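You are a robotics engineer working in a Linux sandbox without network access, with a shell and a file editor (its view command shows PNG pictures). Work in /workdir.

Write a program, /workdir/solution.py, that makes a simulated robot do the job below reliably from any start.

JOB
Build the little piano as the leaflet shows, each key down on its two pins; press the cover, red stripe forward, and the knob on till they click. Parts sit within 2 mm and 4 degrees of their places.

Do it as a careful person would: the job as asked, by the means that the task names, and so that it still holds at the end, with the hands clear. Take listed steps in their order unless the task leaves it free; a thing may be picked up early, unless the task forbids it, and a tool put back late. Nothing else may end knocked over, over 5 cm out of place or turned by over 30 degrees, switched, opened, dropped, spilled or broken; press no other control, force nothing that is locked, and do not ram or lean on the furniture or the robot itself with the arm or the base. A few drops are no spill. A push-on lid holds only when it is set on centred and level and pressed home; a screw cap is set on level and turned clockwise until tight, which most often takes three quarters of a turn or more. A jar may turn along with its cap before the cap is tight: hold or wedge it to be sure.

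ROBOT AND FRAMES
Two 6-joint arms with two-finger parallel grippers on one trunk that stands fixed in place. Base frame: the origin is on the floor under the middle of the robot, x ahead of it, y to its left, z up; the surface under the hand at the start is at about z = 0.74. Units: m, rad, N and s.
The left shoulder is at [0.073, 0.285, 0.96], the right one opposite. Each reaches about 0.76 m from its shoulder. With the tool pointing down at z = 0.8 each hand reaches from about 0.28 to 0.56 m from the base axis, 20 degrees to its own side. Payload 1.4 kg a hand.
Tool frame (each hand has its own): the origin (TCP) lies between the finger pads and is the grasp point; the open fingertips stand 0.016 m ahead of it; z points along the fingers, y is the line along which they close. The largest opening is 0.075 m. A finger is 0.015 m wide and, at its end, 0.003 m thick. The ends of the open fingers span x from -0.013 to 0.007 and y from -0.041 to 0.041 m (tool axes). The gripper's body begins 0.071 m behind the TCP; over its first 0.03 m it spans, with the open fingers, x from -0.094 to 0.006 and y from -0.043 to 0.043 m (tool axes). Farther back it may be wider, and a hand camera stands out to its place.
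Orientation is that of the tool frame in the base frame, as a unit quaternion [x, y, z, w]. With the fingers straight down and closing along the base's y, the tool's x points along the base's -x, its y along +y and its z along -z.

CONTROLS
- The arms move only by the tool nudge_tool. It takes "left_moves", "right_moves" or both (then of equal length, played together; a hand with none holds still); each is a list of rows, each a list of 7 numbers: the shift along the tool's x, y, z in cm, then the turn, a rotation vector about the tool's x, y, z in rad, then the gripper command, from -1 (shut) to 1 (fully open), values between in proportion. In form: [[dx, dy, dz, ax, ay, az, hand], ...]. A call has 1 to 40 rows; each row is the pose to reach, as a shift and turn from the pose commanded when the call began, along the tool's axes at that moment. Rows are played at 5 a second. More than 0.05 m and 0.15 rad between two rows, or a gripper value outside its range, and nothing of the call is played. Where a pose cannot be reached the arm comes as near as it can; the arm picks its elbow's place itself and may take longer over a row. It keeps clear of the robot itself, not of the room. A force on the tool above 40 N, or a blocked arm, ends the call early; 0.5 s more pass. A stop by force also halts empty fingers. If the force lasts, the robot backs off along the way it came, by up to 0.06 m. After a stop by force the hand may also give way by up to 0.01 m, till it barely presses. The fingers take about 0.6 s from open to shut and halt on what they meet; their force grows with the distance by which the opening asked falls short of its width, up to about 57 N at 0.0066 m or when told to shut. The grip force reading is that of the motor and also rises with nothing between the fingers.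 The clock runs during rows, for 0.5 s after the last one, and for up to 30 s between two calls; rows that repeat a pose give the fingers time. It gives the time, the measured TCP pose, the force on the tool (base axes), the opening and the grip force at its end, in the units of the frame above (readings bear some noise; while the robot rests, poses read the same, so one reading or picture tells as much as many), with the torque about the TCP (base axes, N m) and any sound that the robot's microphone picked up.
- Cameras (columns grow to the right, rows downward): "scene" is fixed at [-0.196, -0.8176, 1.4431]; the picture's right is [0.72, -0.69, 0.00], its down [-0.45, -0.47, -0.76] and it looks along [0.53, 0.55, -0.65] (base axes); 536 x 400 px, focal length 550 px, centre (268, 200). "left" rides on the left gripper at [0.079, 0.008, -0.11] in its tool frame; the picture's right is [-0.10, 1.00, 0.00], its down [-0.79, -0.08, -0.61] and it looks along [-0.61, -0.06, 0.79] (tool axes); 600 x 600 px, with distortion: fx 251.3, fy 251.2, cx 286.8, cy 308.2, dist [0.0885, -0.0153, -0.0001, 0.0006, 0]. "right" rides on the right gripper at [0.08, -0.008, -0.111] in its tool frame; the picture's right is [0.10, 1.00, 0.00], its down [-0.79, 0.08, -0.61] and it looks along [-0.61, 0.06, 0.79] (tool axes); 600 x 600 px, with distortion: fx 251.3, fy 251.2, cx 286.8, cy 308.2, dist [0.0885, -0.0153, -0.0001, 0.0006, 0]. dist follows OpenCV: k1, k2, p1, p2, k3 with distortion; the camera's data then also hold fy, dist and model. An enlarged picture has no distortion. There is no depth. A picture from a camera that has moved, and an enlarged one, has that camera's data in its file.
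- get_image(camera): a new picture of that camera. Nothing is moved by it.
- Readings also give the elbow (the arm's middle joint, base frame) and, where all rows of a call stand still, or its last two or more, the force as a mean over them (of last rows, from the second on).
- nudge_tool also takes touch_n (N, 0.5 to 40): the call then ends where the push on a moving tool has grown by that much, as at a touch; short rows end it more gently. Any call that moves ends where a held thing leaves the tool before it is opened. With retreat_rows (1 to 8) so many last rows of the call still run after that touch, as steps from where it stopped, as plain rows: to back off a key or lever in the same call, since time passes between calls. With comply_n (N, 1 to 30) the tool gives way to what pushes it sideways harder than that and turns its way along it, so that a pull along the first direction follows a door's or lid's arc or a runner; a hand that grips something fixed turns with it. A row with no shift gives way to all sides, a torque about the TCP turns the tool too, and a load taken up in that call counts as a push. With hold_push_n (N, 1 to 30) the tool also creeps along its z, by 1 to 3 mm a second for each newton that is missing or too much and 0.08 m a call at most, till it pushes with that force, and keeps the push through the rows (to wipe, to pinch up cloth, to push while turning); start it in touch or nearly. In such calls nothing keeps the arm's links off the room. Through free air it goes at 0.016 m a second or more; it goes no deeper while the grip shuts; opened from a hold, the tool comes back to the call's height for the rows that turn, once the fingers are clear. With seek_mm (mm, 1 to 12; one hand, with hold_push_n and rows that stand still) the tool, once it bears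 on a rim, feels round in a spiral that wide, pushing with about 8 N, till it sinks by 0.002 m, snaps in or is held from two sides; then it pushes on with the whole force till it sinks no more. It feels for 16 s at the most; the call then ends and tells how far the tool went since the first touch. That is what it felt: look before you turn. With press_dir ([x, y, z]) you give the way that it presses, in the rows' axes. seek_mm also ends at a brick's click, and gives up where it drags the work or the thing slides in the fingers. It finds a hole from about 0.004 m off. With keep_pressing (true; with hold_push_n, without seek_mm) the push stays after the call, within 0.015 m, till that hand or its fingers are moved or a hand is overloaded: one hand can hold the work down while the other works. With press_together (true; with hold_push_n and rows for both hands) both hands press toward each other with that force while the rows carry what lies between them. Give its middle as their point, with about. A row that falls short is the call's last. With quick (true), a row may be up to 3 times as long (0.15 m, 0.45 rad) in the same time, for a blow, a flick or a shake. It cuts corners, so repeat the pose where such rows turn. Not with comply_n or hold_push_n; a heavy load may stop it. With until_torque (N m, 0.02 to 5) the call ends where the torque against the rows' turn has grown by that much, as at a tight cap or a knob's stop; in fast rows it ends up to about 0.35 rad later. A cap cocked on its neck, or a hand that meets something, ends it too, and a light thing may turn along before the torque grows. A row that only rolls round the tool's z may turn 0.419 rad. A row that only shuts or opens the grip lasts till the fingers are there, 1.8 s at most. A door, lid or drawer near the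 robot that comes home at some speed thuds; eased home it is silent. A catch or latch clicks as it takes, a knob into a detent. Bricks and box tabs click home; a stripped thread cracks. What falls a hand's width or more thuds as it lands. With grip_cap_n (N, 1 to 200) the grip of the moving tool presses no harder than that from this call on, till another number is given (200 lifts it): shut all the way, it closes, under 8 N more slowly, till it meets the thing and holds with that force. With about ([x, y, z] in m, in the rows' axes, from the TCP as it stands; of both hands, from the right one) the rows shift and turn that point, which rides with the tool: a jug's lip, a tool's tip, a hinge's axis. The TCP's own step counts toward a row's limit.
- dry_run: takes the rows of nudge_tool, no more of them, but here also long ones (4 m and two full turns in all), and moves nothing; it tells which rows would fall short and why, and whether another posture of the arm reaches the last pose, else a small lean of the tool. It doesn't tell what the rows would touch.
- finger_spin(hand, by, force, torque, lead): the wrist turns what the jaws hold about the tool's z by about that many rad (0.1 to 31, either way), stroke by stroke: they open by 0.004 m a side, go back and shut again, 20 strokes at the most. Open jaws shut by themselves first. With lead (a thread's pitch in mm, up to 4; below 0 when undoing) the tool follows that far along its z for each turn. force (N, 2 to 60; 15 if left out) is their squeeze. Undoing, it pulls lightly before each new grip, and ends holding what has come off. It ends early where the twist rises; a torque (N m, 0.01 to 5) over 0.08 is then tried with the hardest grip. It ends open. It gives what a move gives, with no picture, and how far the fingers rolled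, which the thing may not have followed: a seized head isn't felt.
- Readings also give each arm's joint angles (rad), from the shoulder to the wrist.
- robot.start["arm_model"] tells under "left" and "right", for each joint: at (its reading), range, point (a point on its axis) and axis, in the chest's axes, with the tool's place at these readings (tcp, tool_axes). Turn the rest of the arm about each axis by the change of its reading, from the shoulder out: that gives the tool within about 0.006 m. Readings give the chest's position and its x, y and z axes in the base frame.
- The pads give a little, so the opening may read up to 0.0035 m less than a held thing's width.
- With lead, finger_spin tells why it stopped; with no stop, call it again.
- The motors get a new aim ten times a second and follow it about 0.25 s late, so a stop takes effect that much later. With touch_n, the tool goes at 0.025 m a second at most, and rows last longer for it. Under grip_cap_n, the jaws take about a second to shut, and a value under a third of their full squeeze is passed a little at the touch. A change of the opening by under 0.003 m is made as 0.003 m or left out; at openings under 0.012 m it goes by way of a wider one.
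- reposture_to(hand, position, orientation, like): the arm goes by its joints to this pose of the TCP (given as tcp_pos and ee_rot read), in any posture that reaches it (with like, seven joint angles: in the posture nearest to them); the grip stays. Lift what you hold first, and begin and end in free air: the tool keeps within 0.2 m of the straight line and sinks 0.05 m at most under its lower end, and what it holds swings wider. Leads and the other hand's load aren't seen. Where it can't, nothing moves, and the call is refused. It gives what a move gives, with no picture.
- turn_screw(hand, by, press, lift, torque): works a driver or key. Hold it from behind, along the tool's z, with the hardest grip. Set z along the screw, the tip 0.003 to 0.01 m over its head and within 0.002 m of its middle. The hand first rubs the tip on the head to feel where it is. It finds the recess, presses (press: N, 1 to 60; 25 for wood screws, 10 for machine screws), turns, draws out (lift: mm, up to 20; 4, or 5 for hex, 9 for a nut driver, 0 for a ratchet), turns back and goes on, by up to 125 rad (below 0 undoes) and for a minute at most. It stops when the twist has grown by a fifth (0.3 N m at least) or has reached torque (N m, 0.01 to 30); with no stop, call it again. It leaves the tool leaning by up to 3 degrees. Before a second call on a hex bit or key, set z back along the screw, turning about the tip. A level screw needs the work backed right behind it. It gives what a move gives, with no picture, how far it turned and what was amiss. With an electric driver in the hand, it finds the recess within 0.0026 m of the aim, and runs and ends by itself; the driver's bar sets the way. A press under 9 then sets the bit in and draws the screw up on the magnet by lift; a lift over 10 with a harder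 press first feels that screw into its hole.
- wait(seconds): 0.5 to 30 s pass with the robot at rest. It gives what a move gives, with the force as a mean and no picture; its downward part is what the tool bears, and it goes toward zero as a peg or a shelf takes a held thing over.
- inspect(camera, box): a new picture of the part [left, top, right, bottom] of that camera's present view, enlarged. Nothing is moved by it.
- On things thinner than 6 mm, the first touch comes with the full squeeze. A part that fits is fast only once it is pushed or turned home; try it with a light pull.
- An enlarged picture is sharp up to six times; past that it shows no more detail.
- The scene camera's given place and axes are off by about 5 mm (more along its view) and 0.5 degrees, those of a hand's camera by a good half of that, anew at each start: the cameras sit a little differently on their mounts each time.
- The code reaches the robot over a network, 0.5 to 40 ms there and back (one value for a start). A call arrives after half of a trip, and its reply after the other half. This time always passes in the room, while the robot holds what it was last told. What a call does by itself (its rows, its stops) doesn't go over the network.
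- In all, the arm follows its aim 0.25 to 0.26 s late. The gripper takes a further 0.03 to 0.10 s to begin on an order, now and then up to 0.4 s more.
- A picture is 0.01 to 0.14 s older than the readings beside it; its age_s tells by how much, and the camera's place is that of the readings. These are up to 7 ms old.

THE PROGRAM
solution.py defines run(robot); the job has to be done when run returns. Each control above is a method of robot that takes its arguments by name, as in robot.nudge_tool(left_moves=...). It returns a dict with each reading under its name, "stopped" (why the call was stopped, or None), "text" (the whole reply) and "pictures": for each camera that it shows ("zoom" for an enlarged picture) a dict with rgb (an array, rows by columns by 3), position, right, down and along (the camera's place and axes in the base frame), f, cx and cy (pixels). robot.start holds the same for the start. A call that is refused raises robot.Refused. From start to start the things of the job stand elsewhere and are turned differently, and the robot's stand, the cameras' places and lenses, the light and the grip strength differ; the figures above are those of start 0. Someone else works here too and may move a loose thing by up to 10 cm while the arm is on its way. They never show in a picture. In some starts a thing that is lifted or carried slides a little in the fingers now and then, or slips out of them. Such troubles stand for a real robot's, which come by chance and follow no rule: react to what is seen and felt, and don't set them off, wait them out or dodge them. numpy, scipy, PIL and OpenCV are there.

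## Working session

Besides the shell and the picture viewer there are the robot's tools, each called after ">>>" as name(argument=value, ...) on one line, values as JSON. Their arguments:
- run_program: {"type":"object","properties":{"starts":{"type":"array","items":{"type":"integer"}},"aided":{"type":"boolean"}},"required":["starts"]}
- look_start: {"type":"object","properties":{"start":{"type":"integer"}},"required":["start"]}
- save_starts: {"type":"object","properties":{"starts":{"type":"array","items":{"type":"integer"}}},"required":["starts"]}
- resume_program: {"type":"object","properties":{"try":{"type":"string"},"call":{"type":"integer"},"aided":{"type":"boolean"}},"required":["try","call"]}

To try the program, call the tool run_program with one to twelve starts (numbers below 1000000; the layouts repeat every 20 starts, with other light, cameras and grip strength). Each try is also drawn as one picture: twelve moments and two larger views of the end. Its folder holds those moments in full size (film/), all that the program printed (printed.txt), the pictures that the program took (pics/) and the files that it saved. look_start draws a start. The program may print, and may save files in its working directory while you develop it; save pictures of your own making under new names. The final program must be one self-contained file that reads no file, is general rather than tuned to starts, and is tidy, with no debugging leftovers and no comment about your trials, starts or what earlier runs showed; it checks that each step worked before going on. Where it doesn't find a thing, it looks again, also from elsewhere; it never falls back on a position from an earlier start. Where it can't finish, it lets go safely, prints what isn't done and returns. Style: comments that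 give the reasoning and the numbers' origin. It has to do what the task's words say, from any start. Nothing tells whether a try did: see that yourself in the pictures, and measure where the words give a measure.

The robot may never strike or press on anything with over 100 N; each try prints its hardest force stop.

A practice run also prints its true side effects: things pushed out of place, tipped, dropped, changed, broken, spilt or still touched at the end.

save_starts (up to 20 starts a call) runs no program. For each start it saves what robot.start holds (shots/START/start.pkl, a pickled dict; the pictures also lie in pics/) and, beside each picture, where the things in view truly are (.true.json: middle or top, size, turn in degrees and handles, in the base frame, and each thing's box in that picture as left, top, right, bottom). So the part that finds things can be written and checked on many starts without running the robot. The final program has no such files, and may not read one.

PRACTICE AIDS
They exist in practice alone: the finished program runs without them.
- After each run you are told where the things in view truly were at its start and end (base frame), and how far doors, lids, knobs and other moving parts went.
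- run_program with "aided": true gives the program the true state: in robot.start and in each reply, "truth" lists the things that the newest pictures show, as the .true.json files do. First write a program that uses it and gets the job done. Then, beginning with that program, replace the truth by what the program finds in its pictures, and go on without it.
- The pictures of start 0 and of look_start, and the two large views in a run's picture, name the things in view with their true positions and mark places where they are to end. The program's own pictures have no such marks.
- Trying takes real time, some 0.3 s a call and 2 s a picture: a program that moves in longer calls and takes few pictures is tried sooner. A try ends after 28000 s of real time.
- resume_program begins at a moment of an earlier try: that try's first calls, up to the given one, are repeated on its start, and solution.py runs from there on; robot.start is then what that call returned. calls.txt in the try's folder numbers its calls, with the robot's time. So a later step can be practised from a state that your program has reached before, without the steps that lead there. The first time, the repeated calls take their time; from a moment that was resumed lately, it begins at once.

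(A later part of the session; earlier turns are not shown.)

```bash
cd /workdir; cat src/d_things.py src/e_arm.py
```

```text
# ----------------------------------------------------------------------------------------
# The things. Their measures were taken from close-ups with the hand cameras.
# ----------------------------------------------------------------------------------------

LEVEL = 744.                # the trays' floors and the bed on its feet are 4 mm above the table
RIM = 7.                    # how far a tray's rim reaches up into a key that is wedged on it


def bed_shape():
    """The origin lies on its underside, below the middle of the key row; y points to the rear."""
    bed = Shape(4.)
    for block in ((-139.8, -95, -90.8, 92, 0, 35), (95, 107.8, -90.8, 92, 0, 35),       # cheeks
                  (-131, 103, 80, 92, 0, 35), (-131, 103, -90.8, 87, 0, 14)):           # back wall, floor
        bed.add(box(*(np.array(block) + [2, -2] * 3)), BLUE, rounded=2.)
    bed.add(box(-94, 94, -76, -18, 13, 15.3), FELT, edges="top")
    bed.add(box(-94, 94, 52, 75, 13, 15.3), FELT, edges="top")
    bed.add(box(-94, 94, -8, 40, 13, 14.5), BOARD, edges="top")
    for k in range(8):
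        bed.add(drum((k - 3.5) * 23.5, -83, 4, 13, 14.1, 8), NOTE + k % 7, edges="top")
    return bed


def finger_shape(side):
    """A finger with its pad at y = 0; side is 1 or -1. Levels: z, far x, pad's y, back's y."""
    levels = [np.array([(x, side * y, z) for x in (far, 6) for y in (pad, back)])
              for z, far, pad, back in ((16, -4.4, 0, 2.8), (8.7, -11.7, 0, 4.2), (-10.8, -28.3, 0.6, 7.6),
                                        (-40, -49.6, 2, 19.8), (-60, -62, 2, 28))]
    finger = Shape(1.)
    for i in range(4):
        finger.add(np.vstack(levels[i:i + 2]), GRIPPER, edges="all" if i < 3 else "none")
    return finger


FINGERS = finger_shape(1), finger_shape(-1)
PALM = (Shape(1.).add(box(-94, 7, -66, 66, -85, -59), GRIPPER, edges="none")
        .add(box(-94, 13, -45, 45, -200, -85), GRIPPER, edges="none"))


def gripper(opening):
    return [(FINGERS[0], shift(y=opening / 2)), (FINGERS[1], shift(y=-opening / 2)), (PALM, np.eye(4))]


PITCH = 23.5                # of the white keys. C to E share their rear width by fifths, F to B by sevenths.
HEAD_X = (np.arange(8) - 3.5) * PITCH
FIFTH, SEVENTH = 3 * PITCH / 5, 4 * PITCH / 7
TAIL_X = np.r_[-4 * PITCH + FIFTH * np.array([0.5, 2.5, 4.5]),
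               -PITCH + SEVENTH * np.array([0.5, 2.5, 4.5, 6.5]), HEAD_X[7]]
TAIL_WIDTH = np.array([FIFTH] * 3 + [SEVENTH] * 4 + [PITCH])
SHARP_X = np.r_[-4 * PITCH + FIFTH * np.array([1.5, 3.5]), -PITCH + SEVENTH * np.array([1.5, 3.5, 5.5])]


KEY_LEVEL, KEY_HEIGHT, CHEEK_TOP = 15.3, 16., 35.       # the keys rest on felt
REAR_PIN, FRONT_PIN, SHARP_PIN = 64., -60., -26.        # the pins' y
LABEL_Y = -74.2
REAR_TIP, FRONT_TIP, PEG_TIP, SHAFT_TIP = 36., 26.7, 44., 46.


class Part:
    """A kind of loose part. Its frame has the origin on its underside, and y toward the rear.

    holes: x and y of each hole, and how far its pin stands above the part's seat.
    hold: the point between the fingertips when it is gripped; width: its width there.
    beside: the top of what lies under the fingers at its seat, in the bed's frame.
    """

    def __init__(self, name, shape, holes, hold, width, beside):
        self.name, self.shape, self.hold, self.width, self.beside = name, shape, np.array(hold, float), width, beside
        self.holes, self.pins = np.array(holes) * [1, 1, 0], np.array(holes)[:, 2]
        self.body = [(shape, np.eye(4))]
        self.low, self.high = shape.corners.min(0), shape.corners.max(0)
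        self.middle, self.size = (self.low + self.high) / 2, self.high - self.low
        self.round = len(holes) == 1
        self.long_axis = np.eye(3)[0 if self.size[0] > 100 else 1]
        self.outline = np.array([(x, y, 0) for x in np.linspace(self.low[0], self.high[0], 2 + int(self.size[0] / 15))
                                 for y in np.linspace(self.low[1], self.high[1], 2 + int(self.size[1] / 15))])


def white_key(k, name):
    """The origin lies on the tail's middle line. Neighbours are 1.1 mm apart."""
    head, tail, x = (PITCH - 1.1) / 2, (TAIL_WIDTH[k] - 1.1) / 2, HEAD_X[k] - TAIL_X[k]
    top = KEY_HEIGHT
    shape = Shape(2.5).add(box(x - head, x + head, -88, -40.3, 0, top), WHITE)
    shape.add(box(-tail, tail, -41, 77, 0, top), WHITE)
    shape.add(drum(x, LABEL_Y, 8, top - 1, top + 0.05, 16), NOTE + k % 7, edges="top")
    shape.add(drum(0, REAR_PIN, 2.15, top - 1, top + 0.05, 8), BLACK, edges="top")
    holes = [(0, REAR_PIN, REAR_TIP - KEY_LEVEL), (x, FRONT_PIN, FRONT_TIP - KEY_LEVEL)]
    # C, F and top C go in beside a cheek or a tail, which leaves no room for a finger: they are
    # held near the top, so that the pins have hold of them before they are let go.
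    beside = {0: CHEEK_TOP, 3: KEY_LEVEL + top, 7: CHEEK_TOP}.get(k, KEY_LEVEL)
    return Part(name, shape, holes, (0, 5, 9.5 if beside > KEY_LEVEL else 5), 2 * tail, beside)


def sharp_key():
    cap = np.vstack([box(-6, 6, -38.9, 46.8, 16, 16)[::2], box(-4.65, 4.65, -33.6, 46.8, 27.6, 27.6)[::2]])
    shape = Shape(2.).add(box(-6.1, 6.1, -39, 76.8, 0, KEY_HEIGHT), GLOSS).add(cap, CAP)
    shape.add(drum(0, REAR_PIN, 2.3, KEY_HEIGHT - 1, KEY_HEIGHT + 0.05, 20), BLACK, edges="top")
    holes = [(0, REAR_PIN, REAR_TIP - KEY_LEVEL), (0, SHARP_PIN, FRONT_TIP - KEY_LEVEL)]
    return Part("sharp", shape, holes, (0, 14, 10), 12., KEY_LEVEL + KEY_HEIGHT)


def key_cover():
    shape = Shape(3.).add(box(-108.5, 108.5, -19.7, 19.7, 0, 20.3), BLUE)
    shape.add(box(-104.8, 104.8, -19.3, -13.3, 19, 20.35), STRIPE, edges="top")
    holes = [(x, 0, PEG_TIP - CHEEK_TOP) for x in (-101.5, 101.5)]
    return Part("cover", shape, holes, (0, 0, 10), 40., KEY_LEVEL + 27.5)


def volume_knob():
    rings = np.vstack([drum(0, 0, 11.75, 0, 0, 20)[::2], drum(0, 0, 11., 16.9, 16.9, 20)[::2]])
    return Part("knob", Shape(1.5).add(rings, ORANGE), [(0, 0, SHAFT_TIP - CHEEK_TOP)], (0, 0, 6), 22.5, CHEEK_TOP)


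BED, BED_MIDDLE = bed_shape(), np.array([-16., 0, 0])
BED_OUTLINE = np.array([(x, y, 0) for x in np.linspace(-140, 108, 18) for y in np.linspace(-91, 92, 14)])
WHITES = [white_key(k, name) for k, name in enumerate(["C", "D", "E", "F", "G", "A", "B", "top C"])]
SHARP, COVER, KNOB = sharp_key(), key_cover(), volume_knob()
PUSH_FITS = COVER, KNOB
SHARP_PROFILE = np.array([(0, -39, 0), (0, -39, 16), (0, -33.6, 27.6), (0, 46.8, 27.6), (0, 76.8, 16)])
# The leaflet's order: each part with its seat in the bed's frame.
STEPS = ([(key, shift(x, 0, KEY_LEVEL)) for key, x in zip(WHITES, TAIL_X)]
         + [(SHARP, shift(x, 0, KEY_LEVEL)) for x in SHARP_X]
         + [(COVER, shift(-0.3, 72, CHEEK_TOP)), (KNOB, shift(-117.5, -17.3, CHEEK_TOP))])


# ----------------------------------------------------------------------------------------
# The arms
# ----------------------------------------------------------------------------------------

# Link lengths and joint ranges as robot.start["arm_model"] gives them. Both arms are counted
# alike here: joint 1 is the bearing of the arm's plane, joint 6 is 0 with the camera inward.
SHOULDER_OUT, UPPER_ARM, FOREARM, ELBOW_OUT, WRIST = 20., 264., 245., 60.1, 74.
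HAND = (43.8, 0., 166.3)
LOW = np.array([-2.5, -1.53, 0.04, -1.53, -1.53, -2.05])
HIGH = np.array([2.5, 2.05, 3.05, 1.53, 1.53, 2.05])
FORE = math.hypot(FOREARM, ELBOW_OUT)
# The hand cameras' design places in the tool frame.
MOUNT = {"left": twist([80.05, 7.8, -111.5, -28.45 * DEG, -31.38 * DEG, 91.75 * DEG]),
         "right": twist([80.05, -7.8, -111.5, -30.58 * DEG, -27.75 * DEG, 81.07 * DEG])}
FULL_OPENING = 75.
CLEAR_HEIGHT = LEVEL + 100      # for the TCP: a held part then passes 15 mm over the finished piano
# How far each joint's command can move before the joint follows (rad), from its lag in slow moves.
DEAD_BAND = np.array([8, 24, 12, 12, 11, 11]) * 1e-3
SIDEWAYS = np.array([1, 0, 0, 0, -1, 1])        # joints that a lift does not move; so signed, they cancel
# The robot keeps these outmost points of a hand off its platform and its shoulder's column.
# Points and limits were fitted to the answers of dry_run, and hold within about 15 mm.
HAND_HULL = np.array([(x, side * y, z) for x, y, z in ((-108, 52, -56), (-16, 74, -89), (103, 0, -119), (0, 35, 5))
                      for side in (-1, 1)])
PLATFORM_FRONT, PLATFORM_TOP, COLUMN_RADIUS, COLUMN_TOP = 150., 870., 43., 1046.


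class Slipped(Exception):
    """The held part has left the fingers."""


class Arm:
    def __init__(self, robot, side):
        self.robot, self.side = robot, side
        start, model = robot.start, robot.start["arm_model"][side]
        chest = 1000 * np.array(start["chest position"])
        self.base = chest + 1000 * np.array([*model["point"][0][:2], model["point"][1][2]])
        self.offsets = np.zeros(6)          # true joint angles less the motors' readings
        self.mount = MOUNT[side].copy()
        self.sag = np.zeros(6)              # what the commands need beyond the dead bands
        self.grip = 1.
        self.part = self.grasp = None       # what it holds, and the tool's pose in that part's frame
        self.clicks, self.halted = 0, False
        self.note(start)
        self.command = self.read.copy()

    # -- kinematics

    def forward(self, q):
        return (shift(*self.base) @ turn(z=q[0]) @ shift(SHOULDER_OUT) @ turn(y=q[1])
                @ shift(z=UPPER_ARM) @ turn(y=q[2]) @ shift(-ELBOW_OUT, 0, FOREARM) @ turn(y=q[3])
                @ shift(z=WRIST) @ turn(x=-q[4]) @ turn(z=q[5]) @ shift(*HAND))

    def solve(self, T):
        """Joint angles (elbow up) for a tool pose, and the shoulder's distance from joint 4."""
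        x, z = T[:3, 0], T[:3, 2]
        wrist = T[:3, 3] - HAND[0] * x - HAND[2] * z - self.base
        q1 = math.atan2(wrist[1], wrist[0])
        c, s = math.cos(q1), math.sin(q1)
        lean = math.atan2(c * z[0] + s * z[1], z[2]) % (2 * math.pi)
        out = math.hypot(wrist[0], wrist[1]) - WRIST * math.sin(lean) - SHOULDER_OUT
        up = wrist[2] - WRIST * math.cos(lean)
        span = math.hypot(out, up)
        L = min(max(span, 20.), UPPER_ARM + FORE - 1e-3)
        q2 = math.atan2(out, up) - math.acos((UPPER_ARM ** 2 + L * L - FORE ** 2) / (2 * UPPER_ARM * L))
        q3 = (math.acos((L * L - UPPER_ARM ** 2 - FORE ** 2) / (2 * UPPER_ARM * FORE))
              + math.atan2(ELBOW_OUT, FOREARM))
        q5 = math.asin(min(1., max(-1., c * z[1] - s * z[0])))
        u = (c * math.cos(lean), s * math.cos(lean), -math.sin(lean))
        y = T[:3, 1]
        q6 = math.atan2(-(y[0] * u[0] + y[1] * u[1] + y[2] * u[2]), x[0] * u[0] + x[1] * u[1] + x[2] * u[2])
        return np.array([q1, q2, q3, lean - q2 - q3, q5, q6]), span

    def joints(self, T):
        """The motor angles that truly bring the tool to T."""
        return self.solve(T)[0] - self.offsets

    def clearance(self, T):
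        """The gap between the hand at T and the robot's own body."""
        x, y, z = apply(T, HAND_HULL).T
        column = np.maximum(np.hypot(x - self.base[0], y - self.base[1]) - COLUMN_RADIUS, z - COLUMN_TOP)
        return min(column.min(), np.maximum(x - PLATFORM_FRONT, z - PLATFORM_TOP).min())

    def margin(self, T):
        """How much room the arm has to spare at T: 1 is plenty, below 0 is out of reach."""
        q, span = self.solve(T)
        q = q - self.offsets
        return min((510 - span) / 45, (min((q - LOW).min(), (HIGH - q).min()) - 0.06) / 0.2, (self.clearance(T) + 20) / 45)

    def viewpoint(self, point, distance, roll=0., slant=0., least_lean=0.):
        """A pose within reach that has point in the middle of the picture's free half.

        The tool leans outward as little as it can; roll turns the picture and slant looks from
        one side. None if there is no such pose.
        """
        bearing = math.atan2(point[1] - self.base[1], point[0] - self.base[0])
        sight = self.mount[:3, 3] + distance * unit([-0.25, 0, 1])
        for lean in np.arange(least_lean, 1., 0.07):
            T = (flat(*point, bearing) @ turn(y=math.pi - lean) @ turn(x=slant) @ turn(z=roll)
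                 @ shift(*-sight))
            if self.margin(T) > 0.3:
                return T
        return None

    # -- readings

    def note(self, reply):
        side = self.side
        self.read = pose(Rotation.from_quat(reply[side + "_ee_rot"]).as_matrix(),
                         1000 * np.array(reply[side + "_tcp_pos"]))
        self.q = self.solve(self.read)[0]
        self.width = 1000 * reply[side + "_grip_width"]
        self.reply = reply
        return reply

    @property
    def tool(self):
        return self.forward(self.q + self.offsets)

    @property
    def camera(self):
        return self.tool @ self.mount

    @property
    def load(self):
        return [(self.part.shape, self.tool @ inv(self.grasp))] if self.part else []

    def picture(self):
        return Picture(self.robot.get_image(camera=self.side)["pictures"][self.side])

    def enlarged(self, box):
        reply = self.robot.inspect(camera=self.side, box=[int(v) for v in box])
        return Picture(reply["pictures"]["zoom"])

    # -- moves

    def play(self, path, **options):
        """Runs through a list of motor angles; steps too long for one row are divided."""
        poses, q0 = [self.command], self.solve(self.command)[0]
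        for q in np.clip(path, LOW, HIGH):
            step = untwist(inv(poses[-1]) @ self.forward(q))
            rows = math.ceil(max(np.linalg.norm(step[:3]) / 44, np.linalg.norm(step[3:]) / 0.135, 0.5))
            poses += [self.forward(q0 + (q - q0) * (i + 1) / rows) for i in range(rows)]
            q0 = q
        for i in range(1, len(poses), 40):
            rows = [[*map(float, untwist(inv(self.command) @ T) * [.1, .1, .1, 1, 1, 1]), self.grip]
                    for T in poses[i:i + 40]]
            reply = self.note(self.robot.nudge_tool(**{self.side + "_moves": rows}, **options))
            self.command = poses[i:i + 40][-1]
            if 'short' in reply['text'] or reply['stopped'] or reply.get('heard'): log('PLAY', self.side, reply['stopped'], reply.get('heard'), self.width, [l[-90:] for l in reply['text'].split('\n') if 'short' in l])  #D
            self.clicks += "snap" in str(reply.get("heard")) or "click" in str(reply.get("heard"))
            self.halted = bool(reply["stopped"]) or "out of reach" in reply["text"]
            if self.halted or "hold_push_n" in options:
                self.resume()
            if self.part and self.width < self.part.width - 5:      # the pads give by 3.5 mm at most
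                raise Slipped
            if self.halted:
                break

    def move(self, T, step=40.):
        """Goes to T by the joints, but never below the straight line; step is a row's length."""
        q0, q1 = self.solve(self.command)[0], self.joints(T)
        A, B = self.forward(q0), self.forward(q1)
        rows = math.ceil(max(1.1 * np.linalg.norm(B[:3, 3] - A[:3, 3]) / step,
                             np.abs(q1 - q0).max() / 0.11, 1))
        path = []
        for t in np.arange(1, rows + 1) / rows:
            P = self.forward(q0 + t * (q1 - q0))
            P[2, 3] = max(P[2, 3], A[2, 3] + t * (B[2, 3] - A[2, 3]))
            path.append(self.solve(P)[0])
        self.play(path + [q1])

    def land(self, T, rise=14.):
        """Comes down onto T from a little above it.

        The joints stick and slip, so that small corrections fail. Arriving slowly, each joint
        from the same side every time, brings the tool within about a millimetre, and what is
        left over is learnt for the next landing.
        """
        q = self.joints(T)
        up = self.joints(shift(z=rise) @ T) - q
        side = np.where(SIDEWAYS, SIDEWAYS, np.sign(up))
        way = side * np.maximum(np.abs(up), 0.014)
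        end = q + self.sag - side * DEAD_BAND
        path = [end + way + 2 * side * DEAD_BAND] * 3
        path += [end + way * np.where(SIDEWAYS, max(0, 1.5 * t - 0.5), t) for t in np.linspace(1, 0, 13)]
        self.play(path + [end])
        if not self.halted:
            self.sag = np.clip(self.sag + 0.6 * (q - self.q), -0.03, 0.03)

    def settle(self, T, points, tolerance, tries=5):
        """Lands on T until the readings put the tool's points within tolerance (sideways, in height)."""
        for _ in range(tries):
            self.land(T)
            errors = apply(self.tool, points) - apply(T, points)
            log('   land', errors.ravel(), self.sag * 1e3, round(self.solve(T)[1]))  #D
            near = np.linalg.norm(errors[:, :2], axis=1).max() < tolerance[0] and abs(errors[:, 2].mean()) < tolerance[1]
            if near or self.halted:
                break

    def glide(self, T, step=2.):
        """Goes straight on to T; each joint that has to move is led by its dead band."""
        q, start = self.joints(T), self.tool
        moving = np.abs(q - self.q) > 0.003
        held, lead = self.solve(self.command)[0], self.sag + np.sign(q - self.q) * DEAD_BAND
        way = untwist(inv(start) @ T)
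        rows = math.ceil(max(2, np.linalg.norm(way[:3]) / step, np.linalg.norm(way[3:]) / 0.025))
        path = [np.where(moving, self.joints(blend(start, T, i / rows)) + lead, held) for i in range(rows + 1)]
        self.play(path + path[-1:])

    def jaws(self, opening):
        self.grip = float(np.clip(2 * opening / FULL_OPENING - 1, -1, 1))
        self.play([self.solve(self.command)[0]] * 4)

    def press(self, force, **options):
        """Pushes straight down with force for four seconds."""
        down = [float(v) for v in -self.tool[2, :3]]
        self.play([self.solve(self.command)[0]] * 20, hold_push_n=force, press_dir=down, **options)

    def resume(self):
        """Makes the command known again after a stop or a press has changed it."""
        reply = self.robot.reposture_to(
            hand=self.side, position=[float(v) for v in self.read[:3, 3] / 1000],
            orientation=[float(v) for v in Rotation.from_matrix(self.read[:3, :3]).as_quat()],
            like=[float(v) for v in self.reply[self.side + "_joint angles"]])
        self.command = self.read.copy()
        self.note(reply)


def downward(x, y, z, heading=0., pitch=0.):
    """A tool pose with the fingers down and the camera behind them, seen along heading.

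    Pitch leans the fingers away from the camera's side.
    """
    return flat(x, y, z, heading) @ turn(y=math.pi) @ turn(y=-pitch)
```

```bash
cd /workdir; cat src/f_look.py src/g_bench.py
```

```text
# ----------------------------------------------------------------------------------------
# Looking
# ----------------------------------------------------------------------------------------

WIDE, NARROW = (12, 8, 5, 3, 2), (5, 3, 2)      # search widths of a fit, in pixels
GOOD, FAIR = 0.55, 0.4                          # true fits meet well over half of their edges
WHITE_BAR = Pattern(Shape(9.).add(box(-8, 8, -88, 77, 0, 16), WHITE), 3., 45, math.pi)
DARK_BAR = Shape(9.).add(box(-7, 7, -39, 77, 0, 24), BLACK)
PATTERNS = [(WHITE_BAR, WHITES), (Pattern(COVER.shape, 4., 60), [COVER]), (Pattern(KNOB.shape, 3., 1), [KNOB]),
            (Pattern(DARK_BAR, 3., 36, math.pi, look=tint), [SHARP]), (Pattern(DARK_BAR, 3., 36, math.pi), [SHARP])]


def reversed_pose(part, T):
    return T @ shift(*part.middle) @ turn(z=math.pi) @ shift(*-part.middle)


def covers(shape, T, point, margin):
    """Whether point lies over the outline of shape at T, grown by margin."""
    local = apply(inv(T), point)[..., :2]
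    return ((local > shape.corners.min(0)[:2] - margin) & (local < shape.corners.max(0)[:2] + margin)).all(-1)


def hue(rgb):
    red_green, yellow_blue = rgb @ OPPONENT[:, 1:]
    return math.atan2(yellow_blue, red_green)


class Sighting:
    """A loose part that was seen. lead tells by how much it fitted better than the other way round."""

    def __init__(self, part, T, score):
        self.part, self.pose, self.score, self.lead, self.views = part, T, score, 1., 1
        self.refused = -math.inf            # the hand's clearance from the robot's body in a pick that fell short
        self.rim, self.prised = 0., 0       # the contrast of a tray's rim under it; how often it was prised off that

    @property
    def middle(self):
        return apply(self.pose, self.part.middle)

    @property
    def outline(self):
        """Points all over the floor that it covers."""
        return apply(self.pose, self.part.outline)[:, :2]

    @property
    def ends(self):
        return apply(self.pose, self.part.middle + np.outer([-0.45, 0.45], self.part.long_axis * self.part.size))


class View:
    """What a hand camera shows from where it stands. Poses are in the base frame."""

    def __init__(self, arm):
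        self.arm, self.camera, self.picture = arm, arm.camera, arm.picture()
        self.hand = [(shape, inv(arm.mount) @ P) for shape, P in gripper(arm.width)]

    def blockers(self, others):
        return self.hand + [(shape, inv(self.camera) @ P) for shape, P in others]

    def pixels(self, points):
        return self.picture.pixels(apply(inv(self.camera), points))

    def shows(self, points):
        local = apply(inv(self.camera), points)
        return (self.picture.inside(self.pixels(points), 6) & (local[:, 2] > 25)
                & (cast(self.hand, local)[0] > local[:, 2]))

    def close_up(self, points, margin=14):
        """An enlarged picture of the part of the view that holds points."""
        pixels = np.clip(self.pixels(points), 0, 600)
        half = np.clip(np.ptp(pixels, axis=0).max() / 2 + margin, 50, 220)
        middle = np.clip((pixels.min(0) + pixels.max(0)) / 2, half, 600 - half)
        return self.arm.enlarged(np.r_[middle - half, middle + half])

    def fit(self, body, guess, spread, others=(), reaches=WIDE, starts=(np.eye(4),), pivot=(0, 0, 0), pictures=None):
        """The best of the fits that begin at guess moved by each of starts."""
        others, guess = self.blockers(others), inv(self.camera) @ guess
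        best = None
        for start in starts:
            fit = Fit(pictures or [self.picture], body, guess, spread, others, reaches, pivot, guess @ start)
            if best is None or fit.score > best.score:
                best = fit
            if best.score > 0.85:
                break
        best.seen, best.pose = best.pose, self.camera @ best.pose
        return best

    def search(self, pattern, point, radius, count, least, others=()):
        return [T for _, T in pattern.search(self.picture, self.camera, self.blockers(others),
                                             np.array([*point[:2], LEVEL]), radius, count, least)]

    def find_bed(self, body, point, radius, others=()):
        """The best fit of the bed, with what is on it, among the likely places near point."""
        starts = [shift(x) for x in (0, -10, 10)]
        places = self.search(Pattern(merged(body), 4., 48), point, radius, 2, 0.35, others)
        fits = [self.fit(body, T, [20, 20, 15, .08, .08, .1], others, (16, *WIDE), starts) for T in places]
        return max((fit for fit in fits if fit.score > GOOD), key=lambda fit: fit.score, default=None)

    def read_label(self, T):
        """The white keys that may lie along the bar found at T, by their label, with their poses."""
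        x, y = np.meshgrid(np.arange(-24., 25), np.arange(-110., 111))
        strip = self.picture.colours(self.pixels(apply(T, np.dstack([x, y + WHITE_BAR.middle[1], KEY_HEIGHT + 0 * x]))))
        r = np.hypot(*np.ogrid[-11:12, -11:12])
        disc, around = r < 7.5, (r > 8.5) & (r < 11)
        response = cv2.filter2D(strip.min(2), -1, around / around.sum() - disc / disc.sum())
        at = np.unravel_index(np.where((np.abs(y) > 40) & (np.abs(x) < 12), response, -999)[11:-11].argmax(),
                              (len(y) - 22, x.shape[1]))
        patch = strip[at[0]:at[0] + 23, at[1] - 11:at[1] + 12]
        colour = np.median(patch[disc & (r > 4.5)], axis=0) / (np.percentile(patch[r > 8.5], 80, axis=0) + 1)
        note = np.argmin([abs(wrap(hue(colour) - hue(c / COLOURS[WHITE]))) for c in COLOURS[NOTE:]])
        along = y[at[0] + 11, 0]
        label = T @ flat(x[0, at[1]], along + WHITE_BAR.middle[1], 0, math.pi * (along > 0))
        return [(key, label @ shift(-key.holes[1, 0], -LABEL_Y)) for key in WHITES[note::7]]

    def fit_lying(self, part, guess, others=(), slides=(0,), pictures=None, reaches=WIDE):
        """Fits a part that lies about flat. A sharp's edges tell little of its height and tilt."""
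        height, tilt = (2, 0.012) if part is SHARP else (3, 0.025)
        spread = np.r_[8 + 12 * part.long_axis[:2], height, tilt, tilt, 1e-3 if part.round else 0.08]
        starts = [shift(*slide * part.long_axis) for slide in slides]
        fit = self.fit(part.body, guess, spread, others, reaches, starts, part.middle, pictures)
        return Sighting(part, fit.pose, fit.score)

    def hole_darkness(self, picture, T):
        """How much darker than all around it a sharp at T is at its rear hole (log of brightness).

        A hole gives 0.15 or more, the other end less than 0.05.
        """
        x, y = np.meshgrid(np.arange(-9, 9.1, 0.5), np.arange(-12, 12.1, 0.5))
        points = apply(inv(self.camera) @ T, np.dstack([x, y + REAR_PIN, KEY_HEIGHT + 0 * x]))
        look = cv2.GaussianBlur(np.log(picture.colours(picture.pixels(points)).mean(2) + 12), (0, 0), 1.5)
        ring = [(round(7 * math.cos(a)), round(7 * math.sin(a))) for a in np.arange(8) * 45 * DEG]
        around = np.min([np.roll(look, step, (0, 1)) for step in ring], axis=0)
        return max(0., (around - look)[(np.abs(x) < 2.6) & (np.abs(y) < 4.1)].max())

    def rim_steps(self, part, T, reach):
        """The colour steps along a key at T, around its rear hole, up to reach to its left and right."""
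        x, y = np.meshgrid(np.arange(part.width / 2 + 2.5, reach), REAR_PIN + np.arange(-12, 7, 0.5))
        steps = []
        for side in (-1, 1):
            points = apply(T, np.dstack([side * x, y, RIM + 0 * x]))
            look = tone(self.picture.colours(self.pixels(points)))
            clear = cv2.erode(self.shows(points.reshape(-1, 3)).reshape(x.shape).astype(np.uint8), np.ones((9, 5)))
            steps.append(((look[6:] - look[:-6]) * clear[3:-3, :, None]).sum(1) / (clear[3:-3].sum(1)[:, None] + 1))
        return steps

    def rim_contrast(self, part, T):
        """How clearly one line runs in under a key's rear hole and out on its other side."""
        left, right = self.rim_steps(part, T, 30)
        return math.sqrt(max(0., *((left * np.roll(right, k, 0)).sum(1).max() for k in range(-4, 5))))

    def clutter(self, spot):
        """Points within 10 mm of spot that differ in colour from the floor. Shadows differ by less than 0.1."""
        low, high = spot.part.low - 10, spot.part.high + 10
        points = apply(spot.pose, [(x, y, 0) for x in np.arange(low[0], high[0], 3) for y in np.arange(low[1], high[1], 3)])
        held = [(Shape(9.).add(box(*np.c_[low + 6, high - 6].ravel()), WHITE), P) for _, P in self.arm.load]
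        points = points[self.shows(points) & (cast(self.blockers(held), apply(inv(self.camera), points))[1] == 2 * FLOOR)]
        if not len(points):
            return []
        colours = tone(self.picture.colours(self.pixels(points)[None]))[0, :, 1:]
        return list(points[np.linalg.norm(colours - np.median(colours, axis=0), axis=1) > 0.12, :2])

    def likely_slips(self, picture, T, pivot, most_swing):
        """Moves of a sharp at T that put its crosswise edges on steps in the picture; the best first.

        Its long edges are no guide, since those of the slots behind it look just like them.
        """
        T = inv(self.camera) @ T
        edges = SHARP_PROFILE[cast([(SHARP.shape, T)], apply(T, SHARP_PROFILE))[0] > apply(T, SHARP_PROFILE)[:, 2] - 1]
        look = cv2.GaussianBlur(np.log(picture.rgb.mean(2) + 12), (0, 0), 2 * picture.scale, sigmaY=0.5 * picture.scale)
        steps = np.tanh(np.abs(np.gradient(look, axis=0)) * picture.scale / 0.15)
        slides = np.stack(np.meshgrid(0, np.arange(-14, 14, 0.3), np.arange(-8, 8, 0.4)), -1).reshape(-1, 3)
        merits, moves = [], []
        for angle in np.arange(-most_swing, most_swing + 0.005, 0.01):
            swing = shift(*pivot) @ turn(x=angle) @ shift(*-pivot)
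            pixels = picture.pixels(apply(T, apply(swing, edges) + slides[:, None])).astype(np.float32)
            merit = cv2.remap(steps, pixels[..., 0], pixels[..., 1], cv2.INTER_LINEAR).sum(1) - 0.03 * np.abs(slides[:, 2])
            merits.append(merit.max())
            moves.append(shift(*slides[merit.argmax()]) @ swing)
        return [moves[i] for i in np.argsort(merits)[::-1] if merits[i] == max(merits[max(0, i - 2):i + 3])]

    def examine(self, part, guess, others, slides):
        """Fits a part in a close-up. A sharp is tried both ways round; its hole shows its rear."""
        pictures = [self.close_up(apply(guess, part.shape.corners))]
        ways = [guess, reversed_pose(part, guess)] if part is SHARP else [guess]
        tried = [self.fit_lying(part, T, others, slides, pictures, (8, 6, 4, 3, 2)) for T in ways]
        seen = tried[0]
        if part is SHARP:
            merits = [self.hole_darkness(pictures[0], way.pose) + 0.3 * way.score for way in tried]
            seen = tried[np.argmax(merits)]
            seen.lead = np.ptp(merits)
        keep('examine', self, pictures, part.name, guess, seen.pose, [seen.score, seen.lead])  #D
        return seen

    def loose_parts(self, point, radius, wanted, others):
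        """Sightings of the wanted parts that lie wholly in view within radius of point."""
        found, failed = [], []
        for pattern, parts in PATTERNS:
            if not any(part in wanted for part in parts):
                continue
            for T in self.search(pattern, point, radius, 9 if parts[0] in (SHARP, WHITES[0]) else 3, 0.45, others):
                middle = apply(T, pattern.middle)
                if (any(covers(seen.part.shape, seen.pose, middle, 2) for seen in found)
                        or any(np.linalg.norm(middle - place) < 8 for place in failed)):
                    continue
                if parts is WHITES:
                    tried = [self.fit_lying(key, P, others) for key, P in self.read_label(T)]
                elif parts[0] is COVER:
                    tried = [self.fit_lying(COVER, P @ shift(y=dy), others, (0, -12, 12))       # seen aslant, it seems shifted
                             for P in (T, reversed_pose(COVER, T)) for dy in (0, -15, 15)]
                elif parts[0] is KNOB:
                    tried = [self.examine(KNOB, T, others, (0,))]
                elif self.shows(Sighting(SHARP, T, 0).ends).all():
                    tried = [self.examine(SHARP, T, others, (0, -10, 10))]
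                else:
                    continue
                seen = max(tried, key=lambda seen: seen.score)
                if seen.score > GOOD and self.shows(seen.ends).all():
                    if not any(covers(other.part.shape, other.pose, seen.middle, 2) for other in found):
                        found.append(seen)
                elif parts[0] is SHARP:
                    failed.append(middle)
        return found


# ----------------------------------------------------------------------------------------
# Learning the robot's errors and where things lie
# ----------------------------------------------------------------------------------------

class Stuck(Exception):
    """The job cannot go on."""


class Bench:
    """The two arms and what is known of the table."""

    def __init__(self, robot):
        self.arms = [Arm(robot, "left"), Arm(robot, "right")]
        self.bed = None                     # its pose in the base frame
        self.piano = [(BED, np.eye(4))]     # the bed and the parts that are on it
        self.loose = []                     # sightings
        self.clutter = []                   # points on the trays where something unknown lies
        self.floors = []                    # outlines that are known to lie within a tray
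        self.near, self.far = 0., math.inf  # x of the table's edge, and x beyond which the leaflet may stand

    @property
    def obstacles(self):
        return [(shape, self.bed @ P) for shape, P in self.piano]

    # -- getting about

    def rise(self, arm, height):
        """Lifts the tool straight up to height, or as far as it can go."""
        T = arm.tool
        lifts = [dz for dz in np.linspace(height - T[2, 3], 0, 6) if dz > 3 and arm.margin(shift(z=dz) @ T) > 0]
        if lifts:
            arm.move(shift(z=lifts[0]) @ T, 20.)

    def park(self, arm):
        rest = downward(260, math.copysign(430, arm.base[1]), 980)
        if np.linalg.norm(arm.tool[:3, 3] - rest[:3, 3]) > 50:
            self.rise(arm, CLEAR_HEIGHT)
            arm.move(rest)

    def go(self, arm, T):
        """Brings arm to T, over everything on the table, with the other arm out of the way."""
        self.park(self.arms[arm is self.arms[0]])
        if np.linalg.norm((arm.tool - T)[:2, 3]) > 25:
            self.rise(arm, CLEAR_HEIGHT)
        arm.move(T)

    def look_at(self, point, distance=350., roll=0., slant=0., least_lean=0., arms=None):
        """A view of point from the nearer arm that can give one, or None."""
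        for arm in sorted(arms or self.arms, key=lambda arm: np.linalg.norm(arm.base[:2] - point[:2])):
            T = arm.viewpoint((*point[:2], LEVEL + 10), distance, roll, slant, least_lean)
            if T is not None:
                self.go(arm, T)
                return View(arm)
        return None

    # -- the bed

    def seek_bed(self):
        """Looks for the bed where it was last, and then all over the room between the arms."""
        points = [(400, -30), (330, -150), (330, 100), (480, -150), (480, 100)]
        if self.bed is not None:
            points.insert(0, self.bed[:2, 3])
        for roll in (0., 0.7):
            for point in points:
                view = self.look_at(np.array(point), roll=roll)
                fit = view and view.find_bed(self.piano, point, 200, view.arm.load)
                if fit:
                    self.bed = fit.pose
                    return
        raise Stuck("the key bed is not to be found")

    def fit_fingers(self, arm, close_ups):
        """The camera's true place on the hand, from the fingers' outlines. It is off by some mm."""
        guess, body = inv(MOUNT[arm.side]), gripper(arm.width)
        fits = [Fit(close_ups, body[:2], guess, [3, 3, 3, .005, .005, .005], [(PALM, guess)], (7, 5, 3, 2, 2),
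                    MOUNT[arm.side][:3, 3], guess @ shift(dx, dy)) for dx in (-5, 0, 5) for dy in (-2, 2)]
        fit = max(fits, key=lambda fit: fit.shares.sum())
        log('fingers', arm.side, fit.shares * 100, brief(MOUNT[arm.side] @ fit.pose))  #D
        return inv(fit.pose)

    def bed_views(self, arm):
        """Motor angles with the bed's pose in the camera, from postures that differ in every joint."""
        views, close_ups = [], []
        for distance, roll, slant, lean in ((330, 0, 0, 0), (260, 0.8, 0.25, 0), (260, -0.8, -0.25, 0),
                                            (300, 0, 0, 0.5), (230, -1.2, 0, 0), (230, 1.2, 0, 0)):
            middle = apply(self.bed, BED_MIDDLE)
            view = self.look_at(middle, distance, roll, slant, lean, [arm])
            fit = view and view.find_bed(self.piano, middle, 130)
            if fit:
                views.append((arm.q.copy(), fit.seen))
                self.bed = fit.pose
            if view and len(close_ups) < 4:
                close_ups.append(arm.enlarged((190, 230, 390, 430)))
            log('bed view', arm.side, fit and fit.score)  #D
        return views, self.fit_fingers(arm, close_ups)

    def calibrate(self):
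        """Finds each joint's offset, such that all views of the bed agree on one level pose.

        The readings are up to 6 degrees off; afterwards the views agree within about a millimetre.
        If they do not, the bed has been moved in between, and they are taken again.
        """
        for _ in range(3):
            self.seek_bed()
            views, mounts = zip(*[self.bed_views(arm) for arm in self.arms])
            if min(map(len, views)) < 4:
                continue

            def mount(x, k):        # the fingers tell the turn less well than the place
                return mounts[k] @ shift(z=150) @ twist(x[10 + 12 * k:16 + 12 * k]) @ shift(z=-150)

            def misfits(x):
                bed = inv(flat(x[0], x[1], LEVEL + x[3], x[2]))
                return np.array([untwist(bed @ arm.forward(q + x[4 + 12 * k:10 + 12 * k]) @ mount(x, k) @ seen)
                                 for k, arm in enumerate(self.arms) for q, seen in views[k]])

            spread = np.r_[1., ([0.04] * 6 + [0.5] * 3 + [0.006] * 3) * 2]
            x = least_squares(lambda x: np.r_[x[3:] / spread, (misfits(x) / [1.2, 1.2, 1, .004, .004, .004]).ravel()],
                              np.r_[self.bed[:2, 3], yaw_of(self.bed), np.zeros(25)], loss="soft_l1", x_scale="jac").x
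            errors = np.linalg.norm(misfits(x)[:, :3], axis=1)
            log('calibrated', errors, x[3], x[4:10] * 1e3, x[16:22] * 1e3)  #D
            if np.sort(errors)[-2] < 4.5:
                for k, arm in enumerate(self.arms):
                    arm.offsets, arm.mount = x[4 + 12 * k:10 + 12 * k], mount(x, k)
                self.bed = flat(x[0], x[1], LEVEL + x[3], x[2])
                return
        raise Stuck("the views of the key bed do not agree")

    # -- the loose parts

    def enter(self, seen):
        """Notes a sighting. One at the same place from another view confirms it."""
        for old in self.loose:
            if old.part is seen.part and np.linalg.norm(old.middle - seen.middle) < 8:
                self.loose.remove(old)
                seen.views += old.views
                if seen.part is SHARP:
                    seen.lead += math.copysign(old.lead, old.pose[:3, 1] @ seen.pose[:3, 1])
                    if seen.lead < 0:
                        seen.pose, seen.lead = old.pose, -seen.lead
                break
        self.loose.append(seen)

    def sightings(self, part):
        """Those seen from two places, which no picture on the leaflet can be; the surest first."""
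        return sorted((seen for seen in self.loose if seen.part is part and seen.views > 1),
                      key=lambda seen: -seen.views - seen.score)

    def missing(self, parts):
        return [part for part in set(parts) if len(self.sightings(part)) < parts.count(part)]

    def survey(self, point, wanted, **viewpoint):
        view = self.look_at(np.array(point), **viewpoint)
        if view:
            found = view.loose_parts(point, 210, wanted, self.obstacles)
            log('survey', np.array(point), viewpoint, *['%s%d/%d' % (s.part.name, 100 * s.score, 100 * s.lead) for s in found])  #D
            keep('survey', view, [view.picture], point)  #D
            for seen in found:
                self.enter(seen)

    def seek(self, parts, points):
        """Looks over points, then from other sides and at the rest of the table, till parts are found."""
        y = self.bed[1, 3]
        table = [(x, y + dy) for dy in (-300, 300, 0, -450, 450) for x in (320, 480)]
        rounds = [(points, {}), (points, dict(roll=1.2, distance=320.)), (points, dict(roll=-1.2, distance=320.)),
                  (table, dict(distance=300.)), (table, dict(roll=0.7, slant=0.2)), (table, dict(roll=-0.7, slant=-0.2))]
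        for places, viewpoint in rounds:
            for point in places:
                if self.missing(parts):
                    self.survey(point, self.missing(parts), **viewpoint)
            for seen in [seen for seen in self.loose if seen.views == 1]:
                if seen in self.loose and seen.part in self.missing(parts):
                    self.survey(seen.middle[:2], self.missing(parts), **{**viewpoint, "distance": 280.})
        return not self.missing(parts)

    def take_stock(self):
        """Finds all parts. The trays lie about 0.3 m to either side of the bed."""
        x, y, _ = apply(self.bed, BED_MIDDLE)
        parts = [part for part, _ in STEPS]
        if not self.seek(parts, [(x + dx, y + dy) for dy in (290, -300) for dx in (-50, 50)]):
            raise Stuck("not found: " + ", ".join(part.name for part in self.missing(parts)))
        self.loose = [seen for part in set(parts) for seen in self.sightings(part)[:parts.count(part)]]
        points = np.vstack([seen.outline for seen in self.loose])
        self.floors = [ConvexHull(side) for side in (points[points[:, 1] > y], points[points[:, 1] < y]) if len(side)]
        self.near = min(apply(self.bed, BED.corners)[:, 0].min(), points[:, 0].min() - 25)
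        self.far = max([x + 180] + [seen.middle[0] + 45 for seen in self.loose])
```

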